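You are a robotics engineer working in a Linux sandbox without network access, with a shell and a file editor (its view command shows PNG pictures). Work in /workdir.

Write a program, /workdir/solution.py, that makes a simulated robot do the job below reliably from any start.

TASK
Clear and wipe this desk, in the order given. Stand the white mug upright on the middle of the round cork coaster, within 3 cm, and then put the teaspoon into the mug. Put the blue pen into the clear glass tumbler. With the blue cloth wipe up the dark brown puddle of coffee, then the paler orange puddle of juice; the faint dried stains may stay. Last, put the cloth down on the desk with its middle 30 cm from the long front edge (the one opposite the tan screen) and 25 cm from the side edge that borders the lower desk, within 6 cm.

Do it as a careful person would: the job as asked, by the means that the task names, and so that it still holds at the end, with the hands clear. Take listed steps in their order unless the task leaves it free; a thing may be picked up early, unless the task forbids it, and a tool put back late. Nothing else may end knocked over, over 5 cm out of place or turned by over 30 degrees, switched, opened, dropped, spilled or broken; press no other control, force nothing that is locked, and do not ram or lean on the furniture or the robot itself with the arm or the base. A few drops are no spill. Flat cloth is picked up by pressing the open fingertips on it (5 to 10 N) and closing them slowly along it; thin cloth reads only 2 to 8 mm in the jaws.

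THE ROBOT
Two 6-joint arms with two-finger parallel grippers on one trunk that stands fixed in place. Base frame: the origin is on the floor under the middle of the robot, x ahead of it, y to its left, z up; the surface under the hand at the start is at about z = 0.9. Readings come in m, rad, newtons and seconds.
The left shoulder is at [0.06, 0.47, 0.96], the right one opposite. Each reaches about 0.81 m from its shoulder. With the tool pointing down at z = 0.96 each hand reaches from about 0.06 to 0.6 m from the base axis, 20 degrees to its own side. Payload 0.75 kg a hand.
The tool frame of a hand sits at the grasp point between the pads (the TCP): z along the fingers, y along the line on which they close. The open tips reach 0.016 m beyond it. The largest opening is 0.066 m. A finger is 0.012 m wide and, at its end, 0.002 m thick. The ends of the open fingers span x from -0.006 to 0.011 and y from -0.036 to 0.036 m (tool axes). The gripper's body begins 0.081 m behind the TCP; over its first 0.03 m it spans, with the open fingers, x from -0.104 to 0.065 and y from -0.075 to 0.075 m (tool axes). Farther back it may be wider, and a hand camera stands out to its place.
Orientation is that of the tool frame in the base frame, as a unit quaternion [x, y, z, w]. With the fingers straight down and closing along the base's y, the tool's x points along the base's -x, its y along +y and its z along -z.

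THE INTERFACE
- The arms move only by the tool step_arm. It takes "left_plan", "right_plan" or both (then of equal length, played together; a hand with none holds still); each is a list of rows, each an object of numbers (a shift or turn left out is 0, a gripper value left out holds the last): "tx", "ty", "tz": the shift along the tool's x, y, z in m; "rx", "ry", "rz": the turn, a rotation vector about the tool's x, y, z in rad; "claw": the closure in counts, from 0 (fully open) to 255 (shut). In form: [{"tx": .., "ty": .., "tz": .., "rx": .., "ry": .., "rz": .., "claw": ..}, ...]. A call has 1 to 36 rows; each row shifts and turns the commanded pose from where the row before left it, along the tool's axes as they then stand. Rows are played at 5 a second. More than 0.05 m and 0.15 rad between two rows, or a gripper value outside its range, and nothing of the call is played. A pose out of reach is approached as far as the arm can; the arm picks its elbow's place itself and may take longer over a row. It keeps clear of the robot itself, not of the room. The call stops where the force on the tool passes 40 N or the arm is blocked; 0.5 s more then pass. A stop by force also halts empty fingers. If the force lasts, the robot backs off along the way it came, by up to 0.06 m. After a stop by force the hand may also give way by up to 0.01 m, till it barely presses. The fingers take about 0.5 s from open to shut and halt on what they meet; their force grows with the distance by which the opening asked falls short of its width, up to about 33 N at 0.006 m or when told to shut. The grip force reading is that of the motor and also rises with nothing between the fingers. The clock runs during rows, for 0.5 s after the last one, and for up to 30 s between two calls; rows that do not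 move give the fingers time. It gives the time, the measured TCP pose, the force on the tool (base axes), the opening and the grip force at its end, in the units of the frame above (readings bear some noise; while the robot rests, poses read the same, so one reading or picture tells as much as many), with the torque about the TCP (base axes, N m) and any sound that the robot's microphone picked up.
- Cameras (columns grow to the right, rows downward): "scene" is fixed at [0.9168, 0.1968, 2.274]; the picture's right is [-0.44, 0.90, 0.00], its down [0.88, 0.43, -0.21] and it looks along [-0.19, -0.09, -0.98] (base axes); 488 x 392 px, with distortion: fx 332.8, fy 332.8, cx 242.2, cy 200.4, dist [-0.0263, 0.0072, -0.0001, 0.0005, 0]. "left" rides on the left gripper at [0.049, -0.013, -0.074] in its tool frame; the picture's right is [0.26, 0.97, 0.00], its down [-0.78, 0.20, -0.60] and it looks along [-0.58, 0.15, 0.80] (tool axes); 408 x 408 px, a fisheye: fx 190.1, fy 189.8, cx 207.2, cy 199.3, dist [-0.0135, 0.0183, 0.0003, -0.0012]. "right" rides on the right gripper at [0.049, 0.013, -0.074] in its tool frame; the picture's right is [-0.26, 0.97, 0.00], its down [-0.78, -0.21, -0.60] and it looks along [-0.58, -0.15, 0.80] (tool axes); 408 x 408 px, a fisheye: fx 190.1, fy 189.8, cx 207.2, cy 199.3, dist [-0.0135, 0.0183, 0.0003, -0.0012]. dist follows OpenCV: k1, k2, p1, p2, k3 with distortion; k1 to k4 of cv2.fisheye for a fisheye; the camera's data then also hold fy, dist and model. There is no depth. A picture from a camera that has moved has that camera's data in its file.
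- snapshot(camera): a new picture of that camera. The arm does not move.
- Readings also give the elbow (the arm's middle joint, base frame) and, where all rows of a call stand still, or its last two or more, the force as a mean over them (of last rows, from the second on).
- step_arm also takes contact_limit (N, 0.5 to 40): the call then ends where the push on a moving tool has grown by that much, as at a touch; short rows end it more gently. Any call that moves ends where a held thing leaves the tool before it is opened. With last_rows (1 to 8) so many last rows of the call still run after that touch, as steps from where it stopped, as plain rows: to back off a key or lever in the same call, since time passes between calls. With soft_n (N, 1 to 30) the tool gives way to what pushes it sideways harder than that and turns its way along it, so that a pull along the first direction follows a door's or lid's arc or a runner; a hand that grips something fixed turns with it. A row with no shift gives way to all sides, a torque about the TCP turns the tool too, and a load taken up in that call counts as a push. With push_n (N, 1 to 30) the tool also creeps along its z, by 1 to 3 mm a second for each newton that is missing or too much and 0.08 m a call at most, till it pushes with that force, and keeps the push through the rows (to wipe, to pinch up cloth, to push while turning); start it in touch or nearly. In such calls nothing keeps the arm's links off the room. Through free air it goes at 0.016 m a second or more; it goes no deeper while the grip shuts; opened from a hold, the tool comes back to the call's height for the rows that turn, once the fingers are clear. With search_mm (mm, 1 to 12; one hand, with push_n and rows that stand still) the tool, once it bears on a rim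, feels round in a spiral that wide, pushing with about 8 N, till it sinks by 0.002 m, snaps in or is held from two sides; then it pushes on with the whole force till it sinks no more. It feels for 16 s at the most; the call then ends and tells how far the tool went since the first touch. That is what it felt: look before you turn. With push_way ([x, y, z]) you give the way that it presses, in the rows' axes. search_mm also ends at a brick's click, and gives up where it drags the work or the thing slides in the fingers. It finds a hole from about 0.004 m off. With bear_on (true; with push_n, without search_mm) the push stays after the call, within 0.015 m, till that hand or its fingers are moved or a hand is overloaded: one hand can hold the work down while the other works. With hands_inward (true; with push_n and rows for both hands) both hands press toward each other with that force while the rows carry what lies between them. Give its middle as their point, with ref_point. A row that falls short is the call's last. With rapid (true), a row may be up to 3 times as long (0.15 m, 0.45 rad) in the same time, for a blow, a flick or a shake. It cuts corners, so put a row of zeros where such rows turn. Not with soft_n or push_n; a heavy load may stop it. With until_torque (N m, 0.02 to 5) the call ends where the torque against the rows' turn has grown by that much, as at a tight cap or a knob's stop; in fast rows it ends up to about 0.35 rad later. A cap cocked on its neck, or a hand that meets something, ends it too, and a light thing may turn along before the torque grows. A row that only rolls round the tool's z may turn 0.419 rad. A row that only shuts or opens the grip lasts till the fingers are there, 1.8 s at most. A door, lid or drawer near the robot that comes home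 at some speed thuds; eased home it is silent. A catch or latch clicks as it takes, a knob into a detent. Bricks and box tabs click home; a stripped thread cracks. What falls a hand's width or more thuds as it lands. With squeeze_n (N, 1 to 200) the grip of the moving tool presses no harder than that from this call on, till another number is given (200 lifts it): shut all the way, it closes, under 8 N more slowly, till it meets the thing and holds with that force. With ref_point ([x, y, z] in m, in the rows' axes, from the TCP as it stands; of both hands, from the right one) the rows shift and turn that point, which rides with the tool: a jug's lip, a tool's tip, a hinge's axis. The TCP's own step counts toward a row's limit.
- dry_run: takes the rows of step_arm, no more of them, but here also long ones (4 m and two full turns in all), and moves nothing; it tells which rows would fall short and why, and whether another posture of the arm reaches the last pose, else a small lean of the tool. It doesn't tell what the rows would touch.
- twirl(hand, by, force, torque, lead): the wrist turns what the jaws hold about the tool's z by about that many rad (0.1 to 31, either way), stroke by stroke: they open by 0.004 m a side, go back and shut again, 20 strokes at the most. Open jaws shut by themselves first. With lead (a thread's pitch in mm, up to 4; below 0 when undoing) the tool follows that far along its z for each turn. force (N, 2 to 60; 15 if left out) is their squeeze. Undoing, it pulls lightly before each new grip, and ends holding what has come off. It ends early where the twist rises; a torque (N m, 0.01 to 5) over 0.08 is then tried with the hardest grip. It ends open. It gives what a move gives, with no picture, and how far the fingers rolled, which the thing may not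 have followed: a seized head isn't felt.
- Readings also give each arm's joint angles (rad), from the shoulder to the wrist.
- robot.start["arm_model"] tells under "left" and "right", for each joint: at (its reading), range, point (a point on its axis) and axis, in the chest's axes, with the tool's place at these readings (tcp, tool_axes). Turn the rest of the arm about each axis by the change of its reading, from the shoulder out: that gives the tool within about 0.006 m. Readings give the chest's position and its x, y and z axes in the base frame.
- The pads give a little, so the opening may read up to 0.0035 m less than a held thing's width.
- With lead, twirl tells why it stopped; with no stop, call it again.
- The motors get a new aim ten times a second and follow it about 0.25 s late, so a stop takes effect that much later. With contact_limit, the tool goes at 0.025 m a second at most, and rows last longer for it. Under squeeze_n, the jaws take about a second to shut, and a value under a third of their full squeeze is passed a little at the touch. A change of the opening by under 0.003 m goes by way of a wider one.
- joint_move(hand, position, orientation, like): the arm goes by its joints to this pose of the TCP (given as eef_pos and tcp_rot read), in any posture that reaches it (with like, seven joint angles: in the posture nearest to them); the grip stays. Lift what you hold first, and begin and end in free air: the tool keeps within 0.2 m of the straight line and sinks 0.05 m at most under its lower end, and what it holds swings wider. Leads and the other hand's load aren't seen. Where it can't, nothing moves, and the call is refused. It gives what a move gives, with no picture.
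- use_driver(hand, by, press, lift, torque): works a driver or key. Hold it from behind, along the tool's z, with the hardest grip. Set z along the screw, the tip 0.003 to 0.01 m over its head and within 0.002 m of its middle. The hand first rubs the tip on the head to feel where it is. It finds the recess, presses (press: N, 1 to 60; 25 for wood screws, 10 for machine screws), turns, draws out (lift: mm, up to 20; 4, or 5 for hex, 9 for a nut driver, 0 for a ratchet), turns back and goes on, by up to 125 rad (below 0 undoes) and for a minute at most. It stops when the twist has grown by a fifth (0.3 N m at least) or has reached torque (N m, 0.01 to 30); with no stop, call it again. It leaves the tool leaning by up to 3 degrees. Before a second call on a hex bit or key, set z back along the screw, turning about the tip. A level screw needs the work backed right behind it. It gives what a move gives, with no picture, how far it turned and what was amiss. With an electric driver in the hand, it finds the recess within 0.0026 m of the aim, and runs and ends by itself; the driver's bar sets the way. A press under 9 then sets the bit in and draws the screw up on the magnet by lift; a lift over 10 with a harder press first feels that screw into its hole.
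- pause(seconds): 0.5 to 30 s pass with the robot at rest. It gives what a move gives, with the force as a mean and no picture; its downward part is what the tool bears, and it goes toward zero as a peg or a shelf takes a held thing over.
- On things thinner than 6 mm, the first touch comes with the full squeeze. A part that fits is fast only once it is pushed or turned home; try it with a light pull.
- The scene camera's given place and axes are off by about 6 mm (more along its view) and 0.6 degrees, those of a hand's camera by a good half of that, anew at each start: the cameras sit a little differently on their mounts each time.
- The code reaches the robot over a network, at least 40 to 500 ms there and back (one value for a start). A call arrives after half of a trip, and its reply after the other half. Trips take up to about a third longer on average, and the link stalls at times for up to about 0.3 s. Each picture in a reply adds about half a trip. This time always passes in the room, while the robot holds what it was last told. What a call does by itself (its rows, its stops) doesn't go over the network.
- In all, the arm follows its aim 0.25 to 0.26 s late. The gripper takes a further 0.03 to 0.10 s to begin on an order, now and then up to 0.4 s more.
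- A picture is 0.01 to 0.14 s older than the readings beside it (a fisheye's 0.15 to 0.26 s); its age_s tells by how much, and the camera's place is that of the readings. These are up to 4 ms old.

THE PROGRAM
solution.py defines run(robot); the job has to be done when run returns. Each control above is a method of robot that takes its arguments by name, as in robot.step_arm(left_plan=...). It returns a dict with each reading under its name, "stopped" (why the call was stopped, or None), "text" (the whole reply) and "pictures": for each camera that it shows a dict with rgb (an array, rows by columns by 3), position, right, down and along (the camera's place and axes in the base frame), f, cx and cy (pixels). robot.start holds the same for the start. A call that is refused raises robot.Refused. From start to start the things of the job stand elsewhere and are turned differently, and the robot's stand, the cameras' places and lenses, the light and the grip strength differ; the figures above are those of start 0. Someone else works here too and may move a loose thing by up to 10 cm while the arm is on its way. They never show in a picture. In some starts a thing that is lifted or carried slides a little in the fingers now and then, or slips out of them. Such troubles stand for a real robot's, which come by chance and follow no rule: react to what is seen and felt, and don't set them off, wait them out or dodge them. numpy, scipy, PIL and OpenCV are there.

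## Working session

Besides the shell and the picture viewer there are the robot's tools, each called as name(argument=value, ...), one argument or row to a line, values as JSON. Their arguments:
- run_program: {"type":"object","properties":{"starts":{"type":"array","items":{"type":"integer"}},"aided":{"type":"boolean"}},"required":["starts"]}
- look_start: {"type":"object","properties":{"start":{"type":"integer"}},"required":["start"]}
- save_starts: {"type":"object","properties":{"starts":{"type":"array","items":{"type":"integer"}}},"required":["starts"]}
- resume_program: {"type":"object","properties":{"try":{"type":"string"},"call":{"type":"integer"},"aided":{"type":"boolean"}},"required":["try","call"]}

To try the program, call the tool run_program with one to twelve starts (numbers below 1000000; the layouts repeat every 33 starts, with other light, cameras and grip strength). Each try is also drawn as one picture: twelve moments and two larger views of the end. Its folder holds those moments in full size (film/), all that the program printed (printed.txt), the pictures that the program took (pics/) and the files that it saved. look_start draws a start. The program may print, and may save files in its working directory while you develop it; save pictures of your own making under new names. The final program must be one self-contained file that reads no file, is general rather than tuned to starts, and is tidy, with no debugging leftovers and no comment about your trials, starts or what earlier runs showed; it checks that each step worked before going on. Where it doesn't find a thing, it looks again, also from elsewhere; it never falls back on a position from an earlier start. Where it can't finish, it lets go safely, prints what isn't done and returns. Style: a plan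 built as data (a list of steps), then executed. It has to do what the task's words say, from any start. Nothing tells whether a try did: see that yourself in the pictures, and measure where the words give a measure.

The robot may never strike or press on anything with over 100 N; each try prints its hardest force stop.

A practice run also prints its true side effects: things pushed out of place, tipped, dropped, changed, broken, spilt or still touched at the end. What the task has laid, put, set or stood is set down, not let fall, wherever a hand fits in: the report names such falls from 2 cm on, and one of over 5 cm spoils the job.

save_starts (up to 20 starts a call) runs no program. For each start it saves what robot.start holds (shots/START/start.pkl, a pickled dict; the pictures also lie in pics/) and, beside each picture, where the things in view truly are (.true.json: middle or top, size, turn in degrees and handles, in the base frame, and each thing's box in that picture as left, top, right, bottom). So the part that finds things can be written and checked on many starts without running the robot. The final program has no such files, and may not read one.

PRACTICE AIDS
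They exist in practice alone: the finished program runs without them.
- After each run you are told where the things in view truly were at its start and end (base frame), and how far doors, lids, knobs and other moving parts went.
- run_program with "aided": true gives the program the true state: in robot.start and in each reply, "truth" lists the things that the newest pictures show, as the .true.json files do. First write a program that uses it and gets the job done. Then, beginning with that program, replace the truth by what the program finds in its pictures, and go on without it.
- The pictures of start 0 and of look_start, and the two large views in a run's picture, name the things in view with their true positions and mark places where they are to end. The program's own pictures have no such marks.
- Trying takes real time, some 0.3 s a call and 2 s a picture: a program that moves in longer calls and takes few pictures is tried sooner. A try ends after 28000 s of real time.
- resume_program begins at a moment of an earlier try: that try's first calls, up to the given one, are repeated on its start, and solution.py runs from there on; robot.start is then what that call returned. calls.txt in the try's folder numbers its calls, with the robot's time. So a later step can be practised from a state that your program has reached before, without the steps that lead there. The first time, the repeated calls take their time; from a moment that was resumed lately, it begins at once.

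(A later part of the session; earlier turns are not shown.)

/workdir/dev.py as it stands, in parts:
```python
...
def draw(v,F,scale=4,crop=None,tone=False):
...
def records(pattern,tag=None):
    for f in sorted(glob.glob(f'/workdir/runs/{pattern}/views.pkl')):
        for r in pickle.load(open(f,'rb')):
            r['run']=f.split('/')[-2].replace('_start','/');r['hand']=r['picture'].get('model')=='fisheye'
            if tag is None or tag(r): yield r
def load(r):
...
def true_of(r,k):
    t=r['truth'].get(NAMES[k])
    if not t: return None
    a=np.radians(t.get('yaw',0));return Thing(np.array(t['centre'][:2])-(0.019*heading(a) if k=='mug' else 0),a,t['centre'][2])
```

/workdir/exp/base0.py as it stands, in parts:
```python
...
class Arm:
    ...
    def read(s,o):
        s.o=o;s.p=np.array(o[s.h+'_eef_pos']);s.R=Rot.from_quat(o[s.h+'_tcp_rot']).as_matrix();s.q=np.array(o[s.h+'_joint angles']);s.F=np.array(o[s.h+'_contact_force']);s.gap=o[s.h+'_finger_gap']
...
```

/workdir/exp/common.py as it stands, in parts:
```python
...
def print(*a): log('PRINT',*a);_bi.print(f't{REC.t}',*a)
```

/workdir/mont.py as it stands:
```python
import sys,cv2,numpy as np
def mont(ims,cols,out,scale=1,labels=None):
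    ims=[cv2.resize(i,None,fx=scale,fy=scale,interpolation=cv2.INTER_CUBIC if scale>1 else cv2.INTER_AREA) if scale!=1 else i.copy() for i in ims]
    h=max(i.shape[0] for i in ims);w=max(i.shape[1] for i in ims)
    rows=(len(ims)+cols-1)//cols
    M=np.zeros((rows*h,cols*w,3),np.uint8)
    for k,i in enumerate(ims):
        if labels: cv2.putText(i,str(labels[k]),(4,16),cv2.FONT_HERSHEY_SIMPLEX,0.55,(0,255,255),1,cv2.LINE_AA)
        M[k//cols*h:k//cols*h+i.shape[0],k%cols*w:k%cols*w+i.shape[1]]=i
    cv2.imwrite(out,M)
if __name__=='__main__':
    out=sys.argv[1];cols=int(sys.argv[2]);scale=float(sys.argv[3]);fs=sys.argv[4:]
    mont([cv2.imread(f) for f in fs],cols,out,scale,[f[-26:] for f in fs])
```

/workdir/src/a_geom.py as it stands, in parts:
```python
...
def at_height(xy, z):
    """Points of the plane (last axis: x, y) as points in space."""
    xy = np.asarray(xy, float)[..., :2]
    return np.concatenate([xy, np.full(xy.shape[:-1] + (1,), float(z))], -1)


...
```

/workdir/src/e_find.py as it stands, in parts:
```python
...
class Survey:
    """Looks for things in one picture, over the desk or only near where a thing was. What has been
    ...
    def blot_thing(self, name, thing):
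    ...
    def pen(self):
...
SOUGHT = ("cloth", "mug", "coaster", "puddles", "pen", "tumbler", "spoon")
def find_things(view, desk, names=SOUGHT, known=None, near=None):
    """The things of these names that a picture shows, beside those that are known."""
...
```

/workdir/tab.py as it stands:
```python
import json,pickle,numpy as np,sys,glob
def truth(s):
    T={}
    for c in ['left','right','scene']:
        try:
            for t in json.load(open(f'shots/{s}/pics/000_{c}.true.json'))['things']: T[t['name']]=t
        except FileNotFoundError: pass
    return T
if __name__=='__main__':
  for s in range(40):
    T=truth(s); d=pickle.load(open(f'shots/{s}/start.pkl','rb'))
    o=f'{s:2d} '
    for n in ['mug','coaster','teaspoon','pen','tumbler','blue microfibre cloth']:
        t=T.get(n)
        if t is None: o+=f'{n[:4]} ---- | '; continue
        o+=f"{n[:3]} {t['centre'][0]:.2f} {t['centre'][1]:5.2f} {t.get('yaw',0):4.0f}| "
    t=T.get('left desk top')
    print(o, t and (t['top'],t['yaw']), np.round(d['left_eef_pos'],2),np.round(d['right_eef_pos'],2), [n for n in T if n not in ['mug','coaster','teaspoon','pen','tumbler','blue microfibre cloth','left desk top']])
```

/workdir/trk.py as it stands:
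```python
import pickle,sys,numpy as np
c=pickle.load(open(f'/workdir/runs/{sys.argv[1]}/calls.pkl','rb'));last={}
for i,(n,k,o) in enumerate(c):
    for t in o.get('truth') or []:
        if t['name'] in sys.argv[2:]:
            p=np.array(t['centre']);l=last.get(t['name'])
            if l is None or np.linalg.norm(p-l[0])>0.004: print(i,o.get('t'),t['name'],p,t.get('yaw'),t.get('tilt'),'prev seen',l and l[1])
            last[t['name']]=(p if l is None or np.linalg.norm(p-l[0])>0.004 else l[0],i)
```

```bash
cd /workdir && cat src/f_arm.py; cat exp/common.py exp/e7.py; cat dev.py
```

```text
# ---------------------------------------------------------------------------------------------
# Moving an arm
# ---------------------------------------------------------------------------------------------
STRETCHED = 0.85


class Setback(Exception):
    """A step did not work out; the desk has to be looked at again."""


class Rubbing(Setback):
    """A stop by force on a stretched arm, where the joints' friction alone can read that high."""


def joint_lag(q, rising, weight):
    """How far each joint's reading stays from its command after moving up or down its scale,
    by friction and under the weight (N) in the hand."""
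    own = 4.4 * np.sin(q[1] + UPPER_ARM_KINK) + 4.2 * np.sin(q[1] + q[2])
    extra = weight * (UPPER_ARM * np.sin(q[1] + UPPER_ARM_KINK) + FOREARM * np.sin(q[1] + q[2]) +
                      HAND * np.sin(q[1] + q[2] + q[4]))
    when_rising = np.array([-0.002, 0.002 + 0.0055 * extra, -0.002 + 0.001 * weight, -0.004, -0.002, -0.003])
    when_falling = np.array([0.003, 0.006 + 0.0047 * own + 0.01 * extra, 0.012 + 0.001 * weight, 0.003, 0.005, 0.003])
    return np.where(rising, when_rising, when_falling)


class Arm:
    """One arm. Poses and joint angles given to it are true ones: it takes off the calibrated
    joint offsets and leads each joint by what friction will hold back."""

    def __init__(self, robot, side):
        self.robot, self.side = robot, side
        self.offsets = np.zeros(6)
        self.take(robot.start)
        self.command = forward(side, self.reading)
        self.mount = self.command.inverse() @ View(robot.start["pictures"][side]).pose
        self.rising = np.ones(6, bool)
        self.trim = np.zeros((2, 6))
        self.lead = np.zeros(6)
        self.weight = 0.0
        self.in_step = self.rubs = False
        self.aim = self.q

    def take(self, reply):
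        self.reading = np.delete(np.array(reply[f"{self.side}_joint angles"], float), 2)
        self.gap = reply[f"{self.side}_finger_gap"]
        self.force = np.array(reply.get(f"{self.side}_mean force") or reply[f"{self.side}_contact_force"])

    @property
    def q(self):
        return self.reading + self.offsets

    @property
    def pose(self):
        return forward(self.side, self.q)

    def heed(self, reply):
        self.take(reply)
        why = reply["stopped"] or ("out of reach" if "out of reach" in reply["text"] else None)
        if why:
            self.in_step = False
            kind = Rubbing if "force" in why and self.q[2] < STRETCHED else Setback
            raise kind(f"the {self.side} arm stopped: {why}")

    def send(self, rows):
        for first in range(0, len(rows), 36):
            self.heed(self.robot.step_arm(**{f"{self.side}_plan": rows[first:first + 36]}))

    def command_joints(self, order):
        self.command, self.in_step = forward(self.side, order), True
        self.heed(self.robot.joint_move(hand=self.side, position=self.command.p.tolist(),
                                        orientation=Rotation.from_matrix(self.command.R).as_quat().tolist(),
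                                        like=np.insert(order, 2, 0.0).tolist()))

    def relax(self):
        """Command the arm to where it is: it presses no more, and its command is known."""
        self.lead, self.aim = np.zeros(6), self.q
        self.command_joints(self.reading)

    def rows_to(self, target):
        """Rows that take the command to this pose."""
        step = self.command.inverse() @ target
        turn = turn_of(step.R)
        count = int(max(norm(step.p) / 0.049, norm(turn) / 0.148)) + 1
        self.command = target
        return [dict(zip(("tx", "ty", "tz", "rx", "ry", "rz"), map(float, (
            *rotation(turn * i / count).T @ step.p / count, *turn / count)))) for i in range(count)]

    def paced(self, path, speed):
        """Waypoints along a path, one for each row, with a soft start and end."""
        poses = [forward(self.side, q) for q in path]
        effort = np.cumsum([0] + [max(norm(b.p - a.p), 0.33 * norm(turn_of(a.R.T @ b.R))) + 1e-9
                                  for a, b in zip(poses, poses[1:])])
        count = int(np.ceil(effort[-1] / (speed * 0.2)))
        pace = np.minimum(np.minimum(np.arange(count + 2), np.arange(count + 2)[::-1]) + 1, 3.0) \
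            if count > 2 else np.ones(count)
        marks = np.cumsum(pace) / pace.sum() * effort[-1]
        return np.stack([np.interp(marks, effort, column) for column in path.T], 1)

    def follow(self, path, speed=0.2, gap=None, free=True, rest=0):
        """Move along joint waypoints. `free` says that the tool touches nothing at the end."""
        if not self.in_step:
            self.relax()
        turning_point = self.q if free else self.aim
        waypoints = self.paced(np.vstack([turning_point, path]), speed)
        orders, asked = [], np.zeros(6, bool)
        for q in waypoints:
            moved = np.abs(q - turning_point) > 0.003
            self.rising = np.where(moved, q > turning_point, self.rising)
            turning_point, asked = np.where(moved, q, turning_point), asked | moved
            lag = joint_lag(q, self.rising, self.weight) + np.where(self.rising, *self.trim)
            self.lead = np.where(asked, -lag, self.lead)
            orders.append(np.clip(q - self.offsets + self.lead, JOINT_MIN - 0.01, JOINT_MAX))
        self.aim = waypoints[-1]
        self.play(waypoints, orders, gap, rest)
        if free:
            for row, direction in zip(self.trim, (self.rising, ~self.rising)):
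                row += 0.7 * np.clip(self.q - self.aim, -0.015, 0.015) * (asked & direction)
            self.trim = np.clip(self.trim, -0.03, 0.03)

    def play(self, waypoints, orders, gap, rest):
        """Send joint commands as rows. Once rubbing has stopped this arm, it makes its stretched
        moves in short joint moves, and the tool has to keep up with each."""
        first = 0
        if not (self.rubs and waypoints[:, 2].min() < STRETCHED):
            rows = [row for order in orders for row in self.rows_to(forward(self.side, order))]
            if gap is not None:
                rows[0]["claw"] = claw_for(gap)
            with suppress(Rubbing):
                return self.send(rows + [{"tx": 0.0}] * rest)
            self.rubs, first = True, np.abs(waypoints - self.q).sum(1).argmin()
        if gap is not None and abs(gap - self.gap) > 0.002:
            self.grip(gap)
        for q, order in zip(waypoints[first:], orders[first:]):
            for _ in range(4):
                with suppress(Rubbing):
                    self.command_joints(order)
                    break
            if norm(self.pose.p - forward(self.side, q).p) > 0.03:
                self.relax()
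                raise Setback(f"the {self.side} arm is blocked")

    def line(self, start, end):
        """Joint waypoints of a straight move; None where it leaves the reach."""
        turn = turn_of(end.R @ start.R.T)
        count = int(max(norm(end.p - start.p) / 0.01, norm(turn) / 0.05)) + 1
        path = [joints_for(self.side, start.moved((end.p - start.p) * s, turn * s))
                for s in np.arange(1, count + 1) / count]
        return None if any(q is None or not within_limits(q) for q in path) else np.array(path)

    def glide(self, end, speed=0.1, gap=None, free=True, rest=0):
        """Move in a straight line."""
        path = self.line(self.pose if free else forward(self.side, self.aim), end)
        if path is None:
            raise Setback(f"the {self.side} arm cannot reach that far")
        self.follow(path, speed, gap, free, rest)

    def reach_first(self, *poses):
        """Move in a straight line to the first of these poses that is within reach."""
        for pose in poses:
            path = self.line(self.pose, pose)
            if path is not None:
                return self.follow(path, 0.07)

    def withdraw(self, *shifts):
        self.reach_first(*map(self.pose.moved, shifts))

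    def touch(self, pose, way=-UP, ease=True):
        """Go to a pose and on along the way, till the tool no longer follows or is pushed back.
        Tells whether it has met something; `ease` then takes the push off again."""
        friction = max(-self.force @ way, 6.5)
        for beyond in np.arange(0, 0.034, 0.003):
            before = self.pose.p
            self.glide(pose.moved(beyond * way), 0.03, free=False)
            short = (pose.p - self.pose.p) @ way + beyond
            stalled = (self.pose.p - before) @ way < 0.0012 and short > 0.004
            if stalled or (short > 0.0015 and -self.force @ way > friction + 6):
                if ease:
                    self.relax()
                return True
        return False

    def grip(self, gap, steps=1):
        """Open or shut the jaws to this gap, in so many rows; go on from where a stop leaves them."""
        for _ in range(steps + 1):
            claws = np.linspace(claw_for(self.gap), claw_for(gap), steps + 1)[1:]
            with suppress(Setback):
                return self.send([{"claw": int(round(c))} for c in claws] + [{"tx": 0.0}] * 2)
            steps = max(steps // 2, 1)
        raise Setback(f"the {self.side} jaws do not move as told")


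def claw_for(gap):
    return int(np.clip(round(255 * (1 - gap / FULL_GAP)), 0, 255))


def within_limits(q, margin=0.0):
    return bool(np.all(q >= JOINT_MIN + margin * np.array([1, 1, 0.2, 1, 1, 1])) and
                np.all(q <= JOINT_MAX - margin * np.array([1, 0.2, 1, 1, 0.5, 1])))


import time as _time, sys as _sys, copy as _copy
_w0=_time.time()
NAMES={'mug':'mug','coaster':'coaster','spoon':'teaspoon','pen':'pen','tumbler':'tumbler','cloth':'blue microfibre cloth'}
VIEWS=[];CELL=[None]
def _true(k):
    t=REC.truth.get(NAMES.get(k))
    return None if not t else np.array(t['centre'][:2])-(0.019*heading(np.radians(t.get('yaw',0))) if k=='mug' else 0)
def cmp(cell):
    o=''
    for k in (*NAMES,'coffee','juice'):
        if k not in cell.things: o+=f' {k} --'
        elif _true(k) is None: o+=f' {k} @{np.round(cell.desk.measure(cell.things[k].xy),3)}'
        else: o+=f' {k} {np.round((cell.things[k].xy-_true(k))*1e3).astype(int)}({cell.things[k].score:.2f})'
    log('MAP',o)
def tr(*names):
    for k in names:
        t=REC.truth.get(NAMES.get(k))
        if t: log('     TRUE',k,{a:b for a,b in t.items() if a not in('name','box','handles','size','corners','own_corners')})
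def _head(): return f'  #{len(REC.calls)-1} t{REC.t} w{int(_time.time()-_w0)}'
def _stack():
    f=_sys._getframe(2);o=[]
    while f and f.f_code.co_name not in('execute','run'):
        if not f.f_code.co_name.startswith(('_','<')): o.append(f.f_code.co_name)
        f=f.f_back
    return '/'.join(o[::-1])
def _wrap(owner,name,after):
    f0=getattr(owner,name) if not isinstance(owner,dict) else owner[name]
    def _w(*a,**k):
        r=f0(*a,**k);after(r,*a,**k);return r
    if isinstance(owner,dict): owner[name]=_w
    else: setattr(owner,name,_w)
def _fol(r,s,*a,**k):
    log(_head(),_stack(),s.side,'p',s.pose.p.round(3),'err',np.round((s.pose.p-forward(s.side,s.aim).p)*1e3).astype(int),'F',s.force,'gap',s.gap)
    c=CELL[0]
    if c and c.load and NAMES[c.load] in REC.fresh:
        t=REC.truth[NAMES[c.load]];e=s.pose@c.grip.held
        log('       held',c.load,'off',np.round((np.array(t['centre'])-e.apply((0.019,0,0.047) if c.load=='mug' else (0,0,0.046*(c.load=='tumbler'))))*1e3).astype(int),{a:b for a,b in t.items() if a not in('name','box','handles','size','corners','own_corners')})
_wrap(Arm,'follow',_fol)
_wrap(Arm,'grip',lambda r,s,*a,**k:log(_head(),_stack(),s.side,'grip',a,'p',s.pose.p.round(3),'gap',s.gap))
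_wrap(Cell,'__init__',lambda r,s,*a:CELL.__setitem__(0,s))
_wrap(Cell,'note',lambda r,s,*a:cmp(s))
_wrap(Cell,'calibrate',lambda r,s,a:log('X',s.calibration.x.round(6).tolist(),s.desk))
_wrap(Calibration,'solve',lambda r,s:log('miss',r,len(s.sightings)))
def _ft(r,view,desk,names=(),known=None,near=None,*a):
    near=near and near.xy
    if near is not None: log('   GLANCE','hand' if view.fisheye else 'scene',names,{k:(np.round((t.xy-near)*1e3).astype(int),round(t.score,2),round(t.angle,2)) for k,t in r.items()},'true',None if _true(names[0]) is None else np.round((_true(names[0])-near)*1e3).astype(int))
_wrap(globals(),'find_things',_ft)
_v0=View.__init__
def _vi(s,p): _v0(s,p);s.picture=p
View.__init__=_vi
def _fin(r,c,view):
    p={k:v for k,v in view.picture.items() if k!='rgb'};p['png']=cv2.imencode('.png',view.rgb[...,::-1])[1]
    VIEWS.append(dict(tag=_stack(),call=len(REC.calls)-1,t=REC.t,picture=p,pose=(view.pose.p,view.pose.R),seen=np.packbits(view.seen),desk=c.desk and dict(vars(c.desk)),
        things={k:dict(vars(t)) for k,t in c.things.items()},puddles={k:dict(vars(t)) for k,t in c.puddles.items()},name=_glanced[0],load=c.load,in_cups=dict(c.in_cups),truth=_copy.deepcopy(REC.truth),
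        arms={k:(a.q,a.gap) for k,a in c.arms.items()},grip=c.grip and (c.grip.side,c.grip.held.p,c.grip.held.R,c.grip.grasp.p,c.grip.grasp.R)))
_wrap(Cell,'finish',_fin)
_glanced=[None];_g0=Cell.glance
def _gl(s,name):
    _glanced[0]=name;return _g0(s,name)
Cell.glance=_gl
def _rf(c,name,plan,planned=None):
    if planned: log('PLANNED',name,planned.purpose,planned.side,f'cost {planned.cost:.2f} tilt {np.degrees(np.arccos(-planned.grasp.R[2,2])):.0f}',joints_for(planned.side,planned.grasp).round(2),'->',planned.delivery and joints_for(planned.side,planned.delivery[-1]).round(2))
    def _p():
        t0=_time.process_time();g=plan()
        if g: log('PLAN',name,g.purpose,g.side,f'cost {g.cost:.2f} tilt {np.degrees(np.arccos(-g.grasp.R[2,2])):.0f}',joints_for(g.side,g.grasp).round(2),'->',g.delivery and joints_for(g.side,g.delivery[-1]).round(2),f'cpu {_time.process_time()-t0:.1f}')
        return g
    return _rf0(c,name,_p,planned)
_rf0=reach_for;reach_for=_rf
_wrap(globals(),'change_at',lambda r,*a:log('   CHANGE',round(r*1e6)))
_wrap(globals(),'is_dry',lambda r,*a:log('   DRY',r))
import builtins as _bi
def print(*a): log('PRINT',*a);_bi.print(f't{REC.t}',*a)
ATTEMPTS=8
import glob,pickle,json,sys,time
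src=''.join(open(f).read() for f in sorted(glob.glob('/workdir/src/*.py')))
exec(compile(src,'solution','exec'))
np.set_printoptions(precision=4,suppress=True,linewidth=200)
from mont import mont
from tab import truth
def start(s): return pickle.load(open(f'/workdir/shots/{s}/start.pkl','rb'))
def tone_img(t):
    return np.clip(np.dstack([128+t[...,0]*160-t[...,1]*300,128+t[...,0]*160+t[...,2]*300,128+t[...,0]*160+t[...,1]*300]),0,255).astype(np.uint8)
def true_desk(s):
    t=truth(s)['left desk top'];u=-heading(np.radians(t['yaw']));n=-leftward(u)
    return np.array(t['top'][:2])-0.6*u-0.52*n,u,n
ALL=sorted(int(p.split('/')[-1]) for p in glob.glob('/workdir/shots/*'))
def rd(d,h): return Pose(np.array(d[h+'_eef_pos']),Rotation.from_quat(d[h+'_tcp_rot']).as_matrix())
def qq(d,h): return np.delete(d[h+'_joint angles'],2)
def scene_view(d,pic=None):
    v=View(pic or d['pictures']['scene'])
    for h in ('left','right'): hide_arm(v,h,qq(d,h),d[h+'_finger_gap'])
    return v.balance()
def draw(v,F,scale=4,crop=None,tone=False):
    im=cv2.resize(tone_img(v.tone) if tone else np.clip(v.rgb[...,::-1]*1.25,0,255).astype(np.uint8),None,fx=scale,fy=scale,interpolation=cv2.INTER_CUBIC)
    im[cv2.resize(v.seen.astype(np.uint8),im.shape[1::-1],interpolation=cv2.INTER_NEAREST)==0,2]=90
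    def pl(P,closed=False,col=(0,255,0)): cv2.polylines(im,[((v.project(P)+0.5)*scale-0.5).round().astype(np.int32)],closed,col,1)
    for k,t in F.items():
        if k in('mug','tumbler'):
            z=DESK_Z+(MUG_HEIGHT if k=='mug' else GLASS_HEIGHT);pl(at_height(t.xy+0.039*circle(40),z),True)
            if k=='mug': pl(at_height([t.xy+r*heading(t.angle) for r in (0.04,0.078)],0.975))
        elif k in('pen','spoon'):
            a,b=t.ends();pl(at_height(np.linspace(a,b,8),0.905));pl(at_height(b+0.004*circle(8),0.905),True,(0,0,255))
        elif len(t.outline): pl(at_height(t.outline,0.902),True)
    if crop is not None:
        c=(v.project(crop[0])*scale).astype(int);r=crop[1]*scale;im=np.pad(im,((r,r),(r,r),(0,0)))[c[1]:c[1]+2*r,c[0]:c[0]+2*r]
    return np.ascontiguousarray(im)

def calls(run): return pickle.load(open(f'/workdir/runs/{run}/calls.pkl','rb'))
def state_at(C,i):
    for n,k,o in C[i::-1]:
        if 'left_eef_pos' in o: return o

NAMES={'mug':'mug','coaster':'coaster','spoon':'teaspoon','pen':'pen','tumbler':'tumbler','cloth':'blue microfibre cloth'}
def records(pattern,tag=None):
    for f in sorted(glob.glob(f'/workdir/runs/{pattern}/views.pkl')):
        for r in pickle.load(open(f,'rb')):
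            r['run']=f.split('/')[-2].replace('_start','/');r['hand']=r['picture'].get('model')=='fisheye'
            if tag is None or tag(r): yield r
def load(r):
    p=dict(r['picture']);p['rgb']=cv2.imdecode(p['png'],1)[...,::-1]
    v=View(p);v.pose=Pose(*r['pose']);v.seen=np.unpackbits(r['seen'])[:v.seen.size].reshape(v.seen.shape)>0
    D=r['desk'] and Desk(**r['desk'])
    if not r['hand']:
        v.seen[:]=True
        for h,a in r['arms'].items(): hide_arm(v,h,*a)
        if r['load'] in('spoon','pen'):
            h=r['grip'][0];v.hide((forward(h,r['arms'][h][0])@Pose(*r['grip'][1:3])).apply(STICK_LOAD),1)
    return v.balance(D),D,{k:Thing(**t) for k,t in r['things'].items()}
def true_of(r,k):
    t=r['truth'].get(NAMES[k])
    if not t: return None
    a=np.radians(t.get('yaw',0));return Thing(np.array(t['centre'][:2])-(0.019*heading(a) if k=='mug' else 0),a,t['centre'][2])
```

```bash
cd /workdir && grep -E "PLAN|PRINT|MAP" runs/019_start40/log.txt | cut -c1-220 | head -50
```

```text
MAP  mug [ 9 -8](0.38) coaster [ 8 -6](0.60) spoon [ 7 -4](0.83) pen [  4 -13](0.51) tumbler [ 7 -7](0.63) cloth [ 8 -3](1.00) coffee @[0.19  0.111] juice @[0.059 0.061]
MAP  mug [10 -8](0.36) coaster [ 9 -7](0.61) spoon [ 7 -5](0.83) pen [  4 -13](0.51) tumbler [ 7 -8](0.64) cloth [ 9 -3](1.00) coffee @[0.189 0.11 ] juice @[0.058 0.061]
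MAP  mug [ 2 -3](0.31) coaster [1 0](0.61) spoon [0 2](0.84) pen [-4 -4](0.52) tumbler [0 1](0.65) cloth [0 3](1.00) coffee @[0.191 0.111] juice @[0.059 0.061]
MAP  mug [-1 -1](0.33) coaster [-2  3](0.61) spoon [-4  4](0.84) pen [-4  2](0.52) tumbler [-4  3](0.64) cloth [-2  5](1.00) coffee @[0.19  0.111] juice @[0.058 0.061]
MAP  mug [-1 -1](0.31) coaster [-2  2](0.61) spoon [-4  4](0.84) pen [-4  3](0.51) tumbler [-4  3](0.65) cloth [-2  5](1.00) coffee @[0.19  0.111] juice @[0.058 0.061]
PLAN mug insert right cost 0.14 tilt 15 [ 0.78  0.11  1.71  0.    1.05 -0.01] -> [ 0.43  0.46  1.19  0.1   1.25 -0.39] cpu 0.6
MAP  mug [-4  4](0.40) coaster [-1  1](1.11) spoon [-4  4](0.83) pen [-4  2](0.52) tumbler [-4  2](0.65) cloth [-2  5](1.00) coffee @[0.19  0.111] juice @[0.058 0.061]
PLANNED spoon insert right cost 1.57 tilt 38 [ 0.99  0.81  0.93 -0.66  1.24  1.42] -> [ 0.62  0.22  1.62 -0.9   0.79 -1.87]
PRINT While trying to put the teaspoon into the mug: the right arm stopped: stopped in row 9 (right hand): the held thing left the tool; the commanded pose is now the measured one
MAP  mug [-4  4](0.40) coaster [-1  1](1.12) spoon [-6  4](0.76) pen [-4  3](0.51) tumbler [-4  3](0.66) cloth [-2  5](1.00) coffee @[0.19  0.111] juice @[0.058 0.061]
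PLANNED spoon insert right cost 0.73 tilt 38 [ 1.03  0.77  0.99 -0.67  1.21  1.42] -> [ 0.62  0.22  1.62 -0.9   0.79 -1.87]
MAP  mug [-2 -3](0.29) coaster [0 0](0.80) spoon -- pen [-4  2](0.52) tumbler [-4  2](0.66) cloth [-2  5](1.00) coffee @[0.19  0.111] juice @[0.058 0.061]
PLANNED pen nudge left cost 7.83 tilt 40 [ 0.58  0.74  1.06  0.02  0.64 -0.91] -> [ 0.62  0.52  1.45 -0.03  0.46 -0.84]
MAP  mug [-2 -3](0.29) coaster [0 0](0.81) spoon -- pen -- tumbler [-4  3](0.71) cloth [-2  5](1.00) coffee @[0.19  0.111] juice @[0.058 0.061]
MAP  mug [-2 -3](0.29) coaster [0 0](0.81) spoon -- pen -- tumbler [-4  3](0.71) cloth [-2  5](1.00) coffee @[0.19  0.111] juice @[0.058 0.061]
MAP  mug [-2 -3](0.29) coaster [0 0](0.81) spoon -- pen -- tumbler [-4  3](0.71) cloth [-2  5](1.00) coffee @[0.19  0.111] juice @[0.058 0.061]
MAP  mug [-2 -3](0.29) coaster [0 0](0.81) spoon -- pen [-154 -592](0.79) tumbler [-4  3](0.71) cloth [-2  5](1.00) coffee @[0.19  0.111] juice @[0.058 0.061]
PRINT While trying to put the pen into the tumbler: no way to take the pen was found
MAP  mug [-3 -2](0.29) coaster [0 1](0.89) spoon -- pen -- tumbler [-4  3](0.71) cloth [-2  5](1.00) coffee @[0.19  0.111] juice @[0.058 0.061]
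MAP  mug [-3 -2](0.29) coaster [0 1](0.89) spoon -- pen -- tumbler [-4  3](0.71) cloth [-2  5](1.00) coffee @[0.19  0.111] juice @[0.058 0.061]
MAP  mug [-3 -2](0.29) coaster [0 1](0.89) spoon -- pen -- tumbler [-4  3](0.71) cloth [-2  5](1.00) coffee @[0.19  0.111] juice @[0.058 0.061]
MAP  mug [-3 -2](0.29) coaster [0 1](0.89) spoon -- pen [-149 -588](0.73) tumbler [-4  3](0.71) cloth [-2  5](1.00) coffee @[0.19  0.111] juice @[0.058 0.061]
PRINT While trying to put the pen into the tumbler: no way to take the pen was found
MAP  mug [-3 -2](0.30) coaster [0 0](0.85) spoon -- pen -- tumbler [-4  3](0.72) cloth [-2  5](1.00) coffee @[0.19  0.111] juice @[0.058 0.061]
MAP  mug [-3 -2](0.30) coaster [0 0](0.85) spoon -- pen -- tumbler [-4  3](0.72) cloth [-2  5](1.00) coffee @[0.19  0.111] juice @[0.058 0.061]
MAP  mug [-3 -2](0.30) coaster [0 0](0.85) spoon -- pen -- tumbler [-4  3](0.72) cloth [-2  5](1.00) coffee @[0.19  0.111] juice @[0.058 0.061]
MAP  mug [-3 -2](0.30) coaster [0 0](0.85) spoon -- pen [-153 -590](0.77) tumbler [-4  3](0.72) cloth [-2  5](1.00) coffee @[0.19  0.111] juice @[0.058 0.061]
PRINT While trying to put the pen into the tumbler: no way to take the pen was found
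MAP  mug [-2 -3](0.29) coaster [0 0](0.81) spoon -- pen -- tumbler [-5  3](0.71) cloth [-2  5](1.00) coffee @[0.19  0.111] juice @[0.058 0.061]
MAP  mug [-2 -3](0.29) coaster [0 0](0.81) spoon -- pen -- tumbler [-5  3](0.71) cloth [-2  5](1.00) coffee @[0.19  0.111] juice @[0.058 0.061]
MAP  mug [-2 -3](0.29) coaster [0 0](0.81) spoon -- pen -- tumbler [-5  3](0.71) cloth [-2  5](1.00) coffee @[0.19  0.111] juice @[0.058 0.061]
MAP  mug [-2 -3](0.29) coaster [0 0](0.81) spoon -- pen [-153 -592](0.79) tumbler [-5  3](0.71) cloth [-2  5](1.00) coffee @[0.19  0.111] juice @[0.058 0.061]
MAP  mug [-2 -3](0.29) coaster [0 0](0.82) spoon -- pen -- tumbler [-4  3](0.71) cloth [-2  5](1.00) coffee @[0.19  0.111] juice @[0.058 0.061]
PRINT Not done: put the pen into the tumbler; wipe up the coffee; wipe up the juice; lay the cloth down at its place
```

```bash
cd /workdir && cat > exp/t40.py <<'E'
exec(open('/workdir/dev.py').read())
for i,r in enumerate(records('019_start40')):
    t=true_of(r,'pen')
    print(i,r['call'],r['t'],r['tag'],r['hand'],t and (t.xy.round(3),round(np.degrees(t.angle))),'pen' in r['things'])
E
python exp/t40.py | tail -50
```

```text
0 1 0 prepare/find_the_desk/scene_view False (array([0.616, 0.113]), -136) False
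1 6 10.4 prepare/find_the_desk/scene_view False (array([0.616, 0.113]), -136) True
2 8 15.5 prepare/calibrate/hand_view True (array([0.616, 0.113]), -136) True
3 10 18.6 prepare/calibrate/hand_view True (array([0.616, 0.113]), -136) True
4 12 23.8 prepare/calibrate/hand_view True (array([0.616, 0.113]), -136) True
5 14 28.8 prepare/calibrate/hand_view True (array([0.616, 0.113]), -136) True
6 16 32.3 prepare/calibrate/hand_view True (array([0.616, 0.113]), -136) True
7 18 35.7 prepare/calibrate/hand_view True (array([0.616, 0.113]), -136) True
8 21 44.8 prepare/calibrate/hand_view True (array([0.616, 0.113]), -136) True
9 23 48.6 prepare/calibrate/hand_view True (array([0.616, 0.113]), -136) True
10 25 52.8 prepare/calibrate/hand_view True (array([0.616, 0.113]), -136) True
11 27 59.3 prepare/calibrate/hand_view True (array([0.616, 0.113]), -136) True
12 29 67.1 prepare/calibrate/hand_view True (array([0.616, 0.113]), -136) True
13 31 70.9 prepare/calibrate/hand_view True (array([0.616, 0.113]), -136) True
14 33 78.2 prepare/survey/scene_view False (array([0.616, 0.113]), -136) True
15 35 83.8 stand_mug/reach_for/glance/hand_view True (array([0.616, 0.113]), -136) True
16 39 90.9 stand_mug/take_by_rim/take/check_hold/steady_mug/hand_view True (array([0.616, 0.113]), -136) True
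17 41 94.8 stand_mug/bring_to/carry/check_hold/steady_mug/hand_view True (array([0.616, 0.113]), -136) True
18 42 94.8 stand_mug/bring_to/glance/hand_view True (array([0.616, 0.113]), -136) True
19 43 94.8 stand_mug/bring_to/glance/scene_view False (array([0.616, 0.113]), -136) True
20 45 99.5 stand_mug/bring_to/carry/check_hold/steady_mug/hand_view True (array([0.616, 0.113]), -136) True
21 46 99.5 stand_mug/bring_to/glance/hand_view True (array([0.616, 0.113]), -136) True
22 55 117.9 stand_mug/survey/scene_view False (array([0.616, 0.113]), -136) True
23 57 124.5 put_into/reach_for/glance/hand_view True (array([0.616, 0.113]), -136) True
24 68 148.4 come_to_rest/survey/scene_view False (array([0.616, 0.113]), -136) True
25 70 155.1 put_into/reach_for/glance/hand_view True (array([0.616, 0.113]), -136) True
26 79 176.6 put_into/insert/bring_to/glance/hand_view True (array([0.616, 0.113]), -136) True
27 80 176.6 put_into/insert/bring_to/glance/scene_view False (array([0.616, 0.113]), -136) True
28 82 180.2 put_into/insert/bring_to/glance/hand_view True (array([0.616, 0.113]), -136) True
29 83 180.2 put_into/insert/bring_to/glance/scene_view False (array([0.616, 0.113]), -136) True
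30 92 200.7 put_into/insert/survey/scene_view False (array([0.616, 0.113]), -136) True
31 94 210.4 put_into/reach_for/glance/hand_view True (array([0.616, 0.113]), -136) True
32 103 229.5 put_into/survey/scene_view False (array([0.557, 0.133]), -134) True
33 104 229.5 search/scene_view False (array([0.557, 0.133]), -134) False
34 106 235.4 search/scene_view False (array([0.557, 0.133]), -134) False
35 107 235.4 search/hand_view True (array([0.557, 0.133]), -134) False
36 109 240.8 come_to_rest/survey/scene_view False (array([0.557, 0.133]), -134) True
37 110 240.8 search/scene_view False (array([0.557, 0.133]), -134) False
38 112 262.1 search/scene_view False (array([0.557, 0.133]), -134) False
39 113 262.1 search/hand_view True (array([0.557, 0.133]), -134) False
40 115 267.4 come_to_rest/survey/scene_view False (array([0.557, 0.133]), -134) True
41 116 267.4 search/scene_view False (array([0.557, 0.133]), -134) False
42 118 288.4 search/scene_view False (array([0.557, 0.133]), -134) False
43 119 288.4 search/hand_view True (array([0.557, 0.133]), -134) False
44 121 293.8 come_to_rest/survey/scene_view False (array([0.557, 0.133]), -134) True
45 122 293.8 search/scene_view False (array([0.557, 0.133]), -134) False
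46 124 315.2 search/scene_view False (array([0.557, 0.133]), -134) False
47 125 315.2 search/hand_view True (array([0.557, 0.133]), -134) False
48 127 320.7 come_to_rest/survey/scene_view False (array([0.557, 0.133]), -134) True
```

```bash
cd /workdir && cat > exp/t40.py <<'E'
exec(open('/workdir/dev.py').read())
R=list(records('019_start40'))
ims=[]
for i in (30,32):
    r=R[i];v,D,T=load(r)
    F=find_things(v,D,[n for n in SOUGHT if n!='spoon'])
    t=true_of(r,'pen')
    ims.append(draw(v,F,6,(at_height(t.xy,0.9),40)));ims.append(draw(v,{},6,(at_height(t.xy,0.9),40),True))
    S=Survey(v,D)
    for k in ('cloth','mug','coaster'): S.blot_thing(k,F[k])
    f0=S.stick;S.stick=lambda p,l:f0(p,-9)
    print(S.pen(),t)
r=R[35];v,D,T=load(r);F=find_things(v,D,['pen'],T);print(F)
ims.append(cv2.resize(draw(v,F,2),(480,480)));ims.append(cv2.resize(draw(v,T,2),(480,480)))
cv2.imwrite('v/a.png',np.vstack([np.hstack(ims[:3]),np.hstack(ims[3:])]))
E
python exp/t40.py
```

```text
Thing(xy=array([0.6122, 0.1154]), angle=-2.3489280275926285, score=np.float32(0.52175504), outline=array([], shape=(0, 2), dtype=float64), area=0.0, base=0.9, filled=False) Thing(xy=array([0.616, 0.113]), angle=np.float64(-2.3736477827122884), score=0.905, outline=array([], shape=(0, 2), dtype=float64), area=0.0, base=0.9, filled=False)
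Thing(xy=array([0.553 , 0.1296]), angle=-2.356194490192344, score=np.float32(0.22848573), outline=array([], shape=(0, 2), dtype=float64), area=0.0, base=0.9, filled=False) Thing(xy=array([0.557, 0.133]), angle=np.float64(-2.3387411976724017), score=0.905, outline=array([], shape=(0, 2), dtype=float64), area=0.0, base=0.9, filled=False)
{'pen': Thing(xy=array([ 0.4032, -0.4589]), angle=-2.537993877991494, score=np.float32(0.78527635), outline=array([], shape=(0, 2), dtype=float64), area=0.0, base=0.9, filled=False)}
```

View /workdir/v/a.png

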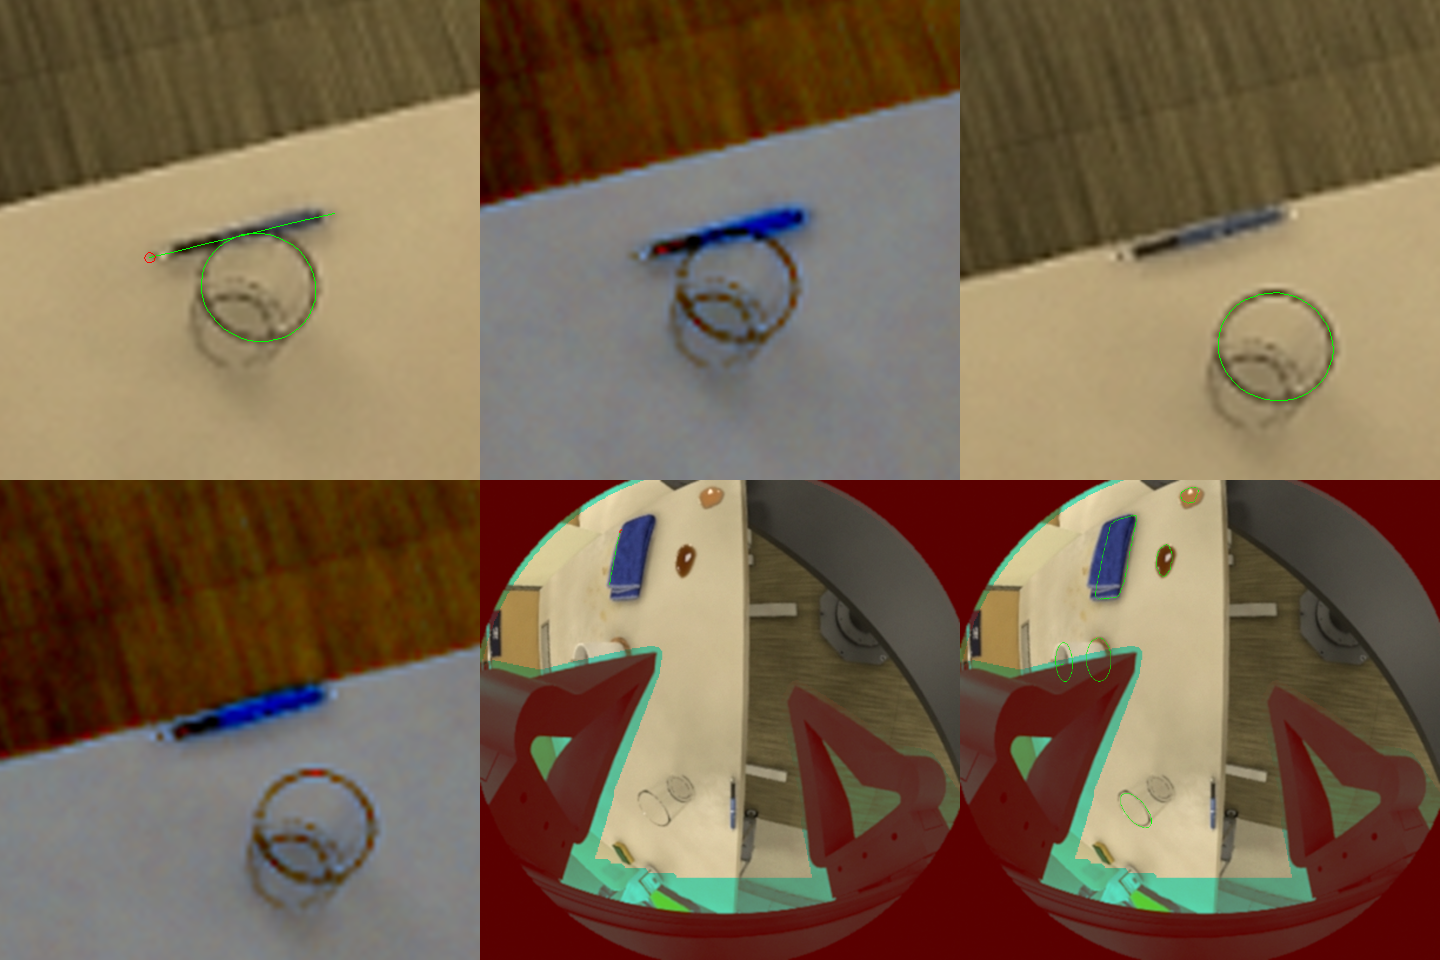

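```bash
cd /workdir && cat ed.py && cat exp/evalscene.py && cat src/d_desk.py | sed -n 1,40p && grep -n "def \|^class " src/c_cam.py src/a_geom.py
```

```text
def sub(f,a,b,n=1):
    s=open(f).read();assert s.count(a)>=1,(f,a);open(f,'w').write(s.replace(a,b) if n==0 else s.replace(a,b,n))
def between(f,a,b,new):
    s=open(f).read();i=s.index(a);j=s.index(b,i+1) if b else len(s);open(f,'w').write(s[:i]+new+s[j:])
exec(open('dev.py').read())
E={};FP={};t0=time.time()
for s in ALL:
    D=start(s);v=View(D['pictures']['scene']).balance();c,u,n=true_desk(s);T=truth(s)
    # stand-in desk: true one, shifted by the coaster's apparent offset
    d=Desk(c,u);co=Survey(v,d).coaster();off=co.xy-T['coaster']['centre'][:2];d=Desk(c+off,u)
    v=scene_view(D).balance(d);F=find_things(v,d)
    G=find_things(v,d,['mug','pen','spoon','tumbler'],F)
    for k,t in G.items(): FP.setdefault(k,[]).append((round(float(t.score),2),s))
    for k,tn in [('mug','mug'),('pen','pen'),('spoon','teaspoon'),('tumbler','tumbler'),('cloth','blue microfibre cloth'),('coffee',0),('juice',0)]:
        if k not in F:
            if k not in('juice','cloth'): print(s,k,'missing')
            continue
        if not tn: E.setdefault(k,[]).append([*np.array(d.measure(F[k].xy))*1e3,F[k].area*1e4,0]);continue
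        t=T[tn];xy=np.array(t['centre'][:2]);yaw=np.radians(t.get('yaw',0))
        if k=='mug': xy=xy-0.019*heading(yaw)
        e=F[k].xy-off-xy;e=np.array([e@heading(yaw),e@leftward(heading(yaw))])*1e3;a=np.degrees(wrap(F[k].angle-yaw)) if k in('mug','pen','spoon') else 0
        E.setdefault(k,[]).append([*e,a,F[k].score])
        if k!='cloth' and (norm(e)>13 or abs(a)>15): print(s,k,e.round(),round(a),round(F[k].score,2))
print((time.time()-t0)/len(ALL))
for k,e in E.items(): e=np.array(e);print(k,len(e),'med',np.median(e,0).round(2),'std',e.std(0).round(2),'minscore',np.sort(e[:,3])[:4].round(2))
for k,f in FP.items(): print('FALSE',k,len(f),sorted(f)[::-1][:8])
# ---------------------------------------------------------------------------------------------
# Finding the desk
# ---------------------------------------------------------------------------------------------
@dataclass
class Desk:
    corner: np.ndarray
    along: np.ndarray
    corner_seen: bool = False

    @property
    def inward(self):
        return -leftward(self.along)

    @property
    def cloth_place(self):
        return self.place(CLOTH_FROM_SIDE, CLOTH_FROM_FRONT)

    def place(self, from_side, from_front):
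        return self.corner + np.multiply.outer(from_side, self.along) + \
            np.multiply.outer(from_front, self.inward)

    def measure(self, xy):
        """Distances from the side edge and from the front edge."""
        return (xy - self.corner) @ self.along, (xy - self.corner) @ self.inward

    def inset(self, xy):
        """Distance from the border of the part of the desk that is worked on."""
        side, front = self.measure(xy)
        return np.minimum(np.minimum(side, 1.02 - side), np.minimum(front, 0.58 - front))


def is_bare(tone):
    return (tone[..., 0] > -0.3) & (np.hypot(tone[..., 1], tone[..., 2]) < 0.07)


def edge_offsets(view, points, normal, reach):
    """How far along the normal the desk's top begins at these points, and how clearly."""
    steps = np.arange(-reach, reach + 1e-6, 0.001)
    tone, seen = view.at(at_height(points[:, None] + steps[:, None] * normal, DESK_Z))
    rise = np.gradient(cv2.GaussianBlur(np.exp(tone[..., 0]), (9, 1), 2), axis=1)
src/c_cam.py:4:def blur(image, sigma):
src/c_cam.py:8:def blur_within(image, weight, sigma, floor=1e-3):
src/c_cam.py:16:def disc(radius):
src/c_cam.py:21:def morph(mask, operation, radius):
src/c_cam.py:25:def sample(image, uv):
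src/c_cam.py:34:class Grid:
src/c_cam.py:37:    def __init__(self, low, high, cell):
src/c_cam.py:43:    def around(cls, centre, reach, cell):
src/c_cam.py:46:    def index(self, xy):
src/c_cam.py:49:    def distance(self, xy):
src/c_cam.py:52:    def fill(self, outline):
src/c_cam.py:56:    def peak(self, score):
src/c_cam.py:61:class View:
src/c_cam.py:65:    def __init__(self, picture):
src/c_cam.py:84:    def lens(self, points):
src/c_cam.py:101:    def project(self, points):
src/c_cam.py:104:    def own_rays(self, uv):
src/c_cam.py:115:    def on_plane(self, uv=None, z=DESK_Z):
src/c_cam.py:123:    def at(self, points, image=None):
src/c_cam.py:128:    def top(self, grid, z=DESK_Z, image=None):
src/c_cam.py:131:    def grain(self, point):
src/c_cam.py:135:    def outline_of(self, points):
src/c_cam.py:140:    def hide(self, points, margin):
src/c_cam.py:143:    def balance(self, desk=None):
src/c_cam.py:174:def finger_parts(gap):
src/c_cam.py:179:def with_edges(corners):
src/c_cam.py:185:def hide_arm(view, side, q, gap):
src/c_cam.py:199:def hide_own_hand(view, tool, gap, margin):
src/a_geom.py:33:def rotation(vector):
src/a_geom.py:37:def turn_of(matrix):
src/a_geom.py:41:def about_x(angle):
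src/a_geom.py:46:def about_y(angle):
src/a_geom.py:51:def about_z(angle):
src/a_geom.py:56:def norm(vector):
src/a_geom.py:60:def unit(vector):
src/a_geom.py:64:def heading(angle):
src/a_geom.py:68:def bearing(vector):
src/a_geom.py:72:def leftward(vector):
src/a_geom.py:76:def wrap(angle):
src/a_geom.py:80:def at_height(xy, z):
src/a_geom.py:86:def circle(count):
src/a_geom.py:90:def to_segment(points, a, b):
src/a_geom.py:97:class Pose:
src/a_geom.py:101:    def __matmul__(self, other):
src/a_geom.py:104:    def inverse(self):
src/a_geom.py:107:    def apply(self, points):
src/a_geom.py:110:    def moved(self, shift, turn=(0, 0, 0)):
```

```bash
cd /workdir && grep -nE "PLAN|PRINT|GLANCE" runs/019_start63/log.txt | cut -c1-200 | head -40; python trk.py 019_start63 tumbler | tail -12
```

```text
26:PLAN mug insert right cost 0.49 tilt 33 [ 1.02  0.07  1.86 -0.21  0.66  0.36] -> [ 0.53  0.54  1.14 -0.    0.89 -0.08] cpu 0.7
28:   GLANCE hand ['mug'] {'mug': (array([1, 2]), np.float64(0.54), -0.61)} true [1 0]
35:   GLANCE hand ['coaster'] {} true [ 1 -4]
36:   GLANCE scene ['coaster'] {'coaster': (array([-1,  1]), np.float64(0.57), 0.0)} true [ 1 -4]
39:   GLANCE hand ['coaster'] {'coaster': (array([-2,  1]), 1.14, 0.0)} true [ 1 -4]
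51:PLANNED spoon insert right cost 0.99 tilt 12 [ 0.61  0.72  0.97  0.21  1.42 -1.43] -> [ 0.79  0.58  1.36 -1.51  1.11 -1.26]
53:   GLANCE hand ['spoon'] {'spoon': (array([ 9, -4]), np.float32(0.84), 2.19)} true [ 4 -1]
62:   GLANCE hand ['mug'] {} true [ 2 -2]
63:   GLANCE scene ['mug'] {'mug': (array([1, 1]), np.float64(0.28), -1.22)} true [ 2 -2]
66:   GLANCE hand ['mug'] {} true [ 2 -2]
67:   GLANCE scene ['mug'] {'mug': (array([2, 2]), np.float64(0.26), -1.22)} true [ 2 -2]
82:PLANNED pen relay right cost 3.26 tilt 48 [ 0.85  0.95  0.74 -0.14  0.62  0.19] -> [ 1.03  0.32  1.87 -1.15  0.54  1.59]
84:   GLANCE hand ['pen'] {'pen': (array([6, 5]), np.float32(0.91), 0.71)} true [ 3 -5]
88:PRINT While trying to put the pen into the tumbler: the pen is not in the hand
94:PLANNED pen nudge left cost 7.17 tilt 35 [0.53 0.85 0.81 0.32 0.93 0.17] -> [0.51 0.63 1.22 0.38 0.76 0.06]
96:   GLANCE hand ['pen'] {'pen': (array([-2,  0]), np.float32(0.96), 0.73)} true [ 3 -5]
108:PLANNED pen insert left cost 1.73 tilt 25 [ 0.8   0.77  0.93 -0.39  1.22 -2.06] -> [ 0.79  0.65  1.07 -0.    0.29  0.  ]
110:   GLANCE hand ['pen'] {'pen': (array([ 0, -2]), np.float32(0.89), 0.69)} true [ 2 -5]
119:   GLANCE hand ['tumbler'] {'tumbler': (array([1, 1]), 0.47, 0.0)} true [ 3 -3]
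122:   GLANCE hand ['tumbler'] {'tumbler': (array([3, 0]), 0.36, 0.0)} true [ 3 -3]
141:PLAN cloth insert right cost 0.41 tilt 0 [ 0.24 -0.04  2.07  0.    1.11 -0.36] -> [ 0.29  0.35  1.53  0.    1.26 -0.06] cpu 0.3
143:   GLANCE hand ['cloth'] {'cloth': (array([10,  7]), 1.0, np.float64(0.6))} true [4 2]
189:PRINT The desk is cleared and wiped.
0 0.0 tumbler [0.623 0.008 0.946] 90.0 0 prev seen None
81 154.9 tumbler [ 0.551 -0.049  0.946] 77.0 0 prev seen 80
83 157.6 tumbler [ 0.564 -0.044  0.946] 75.0 0 prev seen 82
```

```bash
cd /workdir && ls runs/019_start63 && cat runs/019_start63/printed.txt | tail -5; sed -n 80,93p runs/019_start63/log.txt | cut -c1-230; sed -n 78,90p runs/019_start63/calls.txt | cut -c1-200
```

```text
calls.pkl
calls.txt
film
film.png
log.txt
pics
printed.txt
solution.py
views.pkl
t162.0 While trying to put the pen into the tumbler: the pen is not in the hand
t316.0 The desk is cleared and wiped.
end   #159 t316.0 w1789
MAP  mug [-2  3](0.26) coaster [1 7](1.37) spoon -- pen [-3  5](0.60) tumbler [-4  3](0.76) cloth [-4 -2](1.00) coffee @[0.19 0.11] juice @[0.06  0.059]
   CHANGE 334
PLANNED pen relay right cost 3.26 tilt 48 [ 0.85  0.95  0.74 -0.14  0.62  0.19] -> [ 1.03  0.32  1.87 -1.15  0.54  1.59]
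  #81 t154.9 w298 put_into/reach_for/travel right p [0.53  0.052 0.975] err [-5  5 -2] F [-17.8 -21.3  -1.4] gap 0.0403
   GLANCE hand ['pen'] {'pen': (array([6, 5]), np.float32(0.91), 0.71)} true [ 3 -5]
  #83 t157.6 w304 put_into/lower/glide right p [0.552 0.066 0.958] err [ 0  4 28] F [-18.7 -18.2  11.6] gap 0.0403
  #84 t159.2 w308 put_into/lower/touch/glide right p [0.554 0.067 0.958] err [ 3  5 40] F [ 4.6  9.7 24.9] gap 0.0403
  #86 t162.0 w312 put_into/take right grip (0.0, 4) p [0.554 0.068 0.958] gap 0.0
PRINT While trying to put the pen into the tumbler: the pen is not in the hand
  #87 t164.2 w314 come_to_rest/recover/let_go right grip (np.float64(0.04), 4) p [0.554 0.068 0.958] gap 0.0402
  #88 t166.2 w317 come_to_rest/recover/let_go/withdraw/reach_first right p [0.535 0.054 1.01 ] err [-1  1 -6] F [21.2 25.   1.2] gap 0.0402
  #89 t168.0 w320 come_to_rest/recover/let_go/withdraw/reach_first right p [0.517 0.038 1.058] err [-1  0 -1] F [19.8 23.   3.5] gap 0.0402
  #90 t172.0 w325 come_to_rest/survey/park/travel right p [ 0.221 -0.402  1.229] err [-1  0  4] F [ 6.4  5.2 10.9] gap 0.0402
MAP  mug [-2  4](0.27) coaster [1 8](1.35) spoon -- pen [-3  5](0.60) tumbler [-3  3](0.72) cloth [-4 -2](1.00) coffee @[0.19 0.11] juice @[0.06  0.059]
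78 142.5 s step_arm
79 147.5 s step_arm
80 147.6 s snapshot
81 154.9 s step_arm
82 155.0 s snapshot
83 157.6 s step_arm
84 159.2 s step_arm
85 160.1 s joint_move
86 162.0 s step_arm
87 164.2 s step_arm
88 166.2 s step_arm
89 168.0 s step_arm
90 172.0 s step_arm
```

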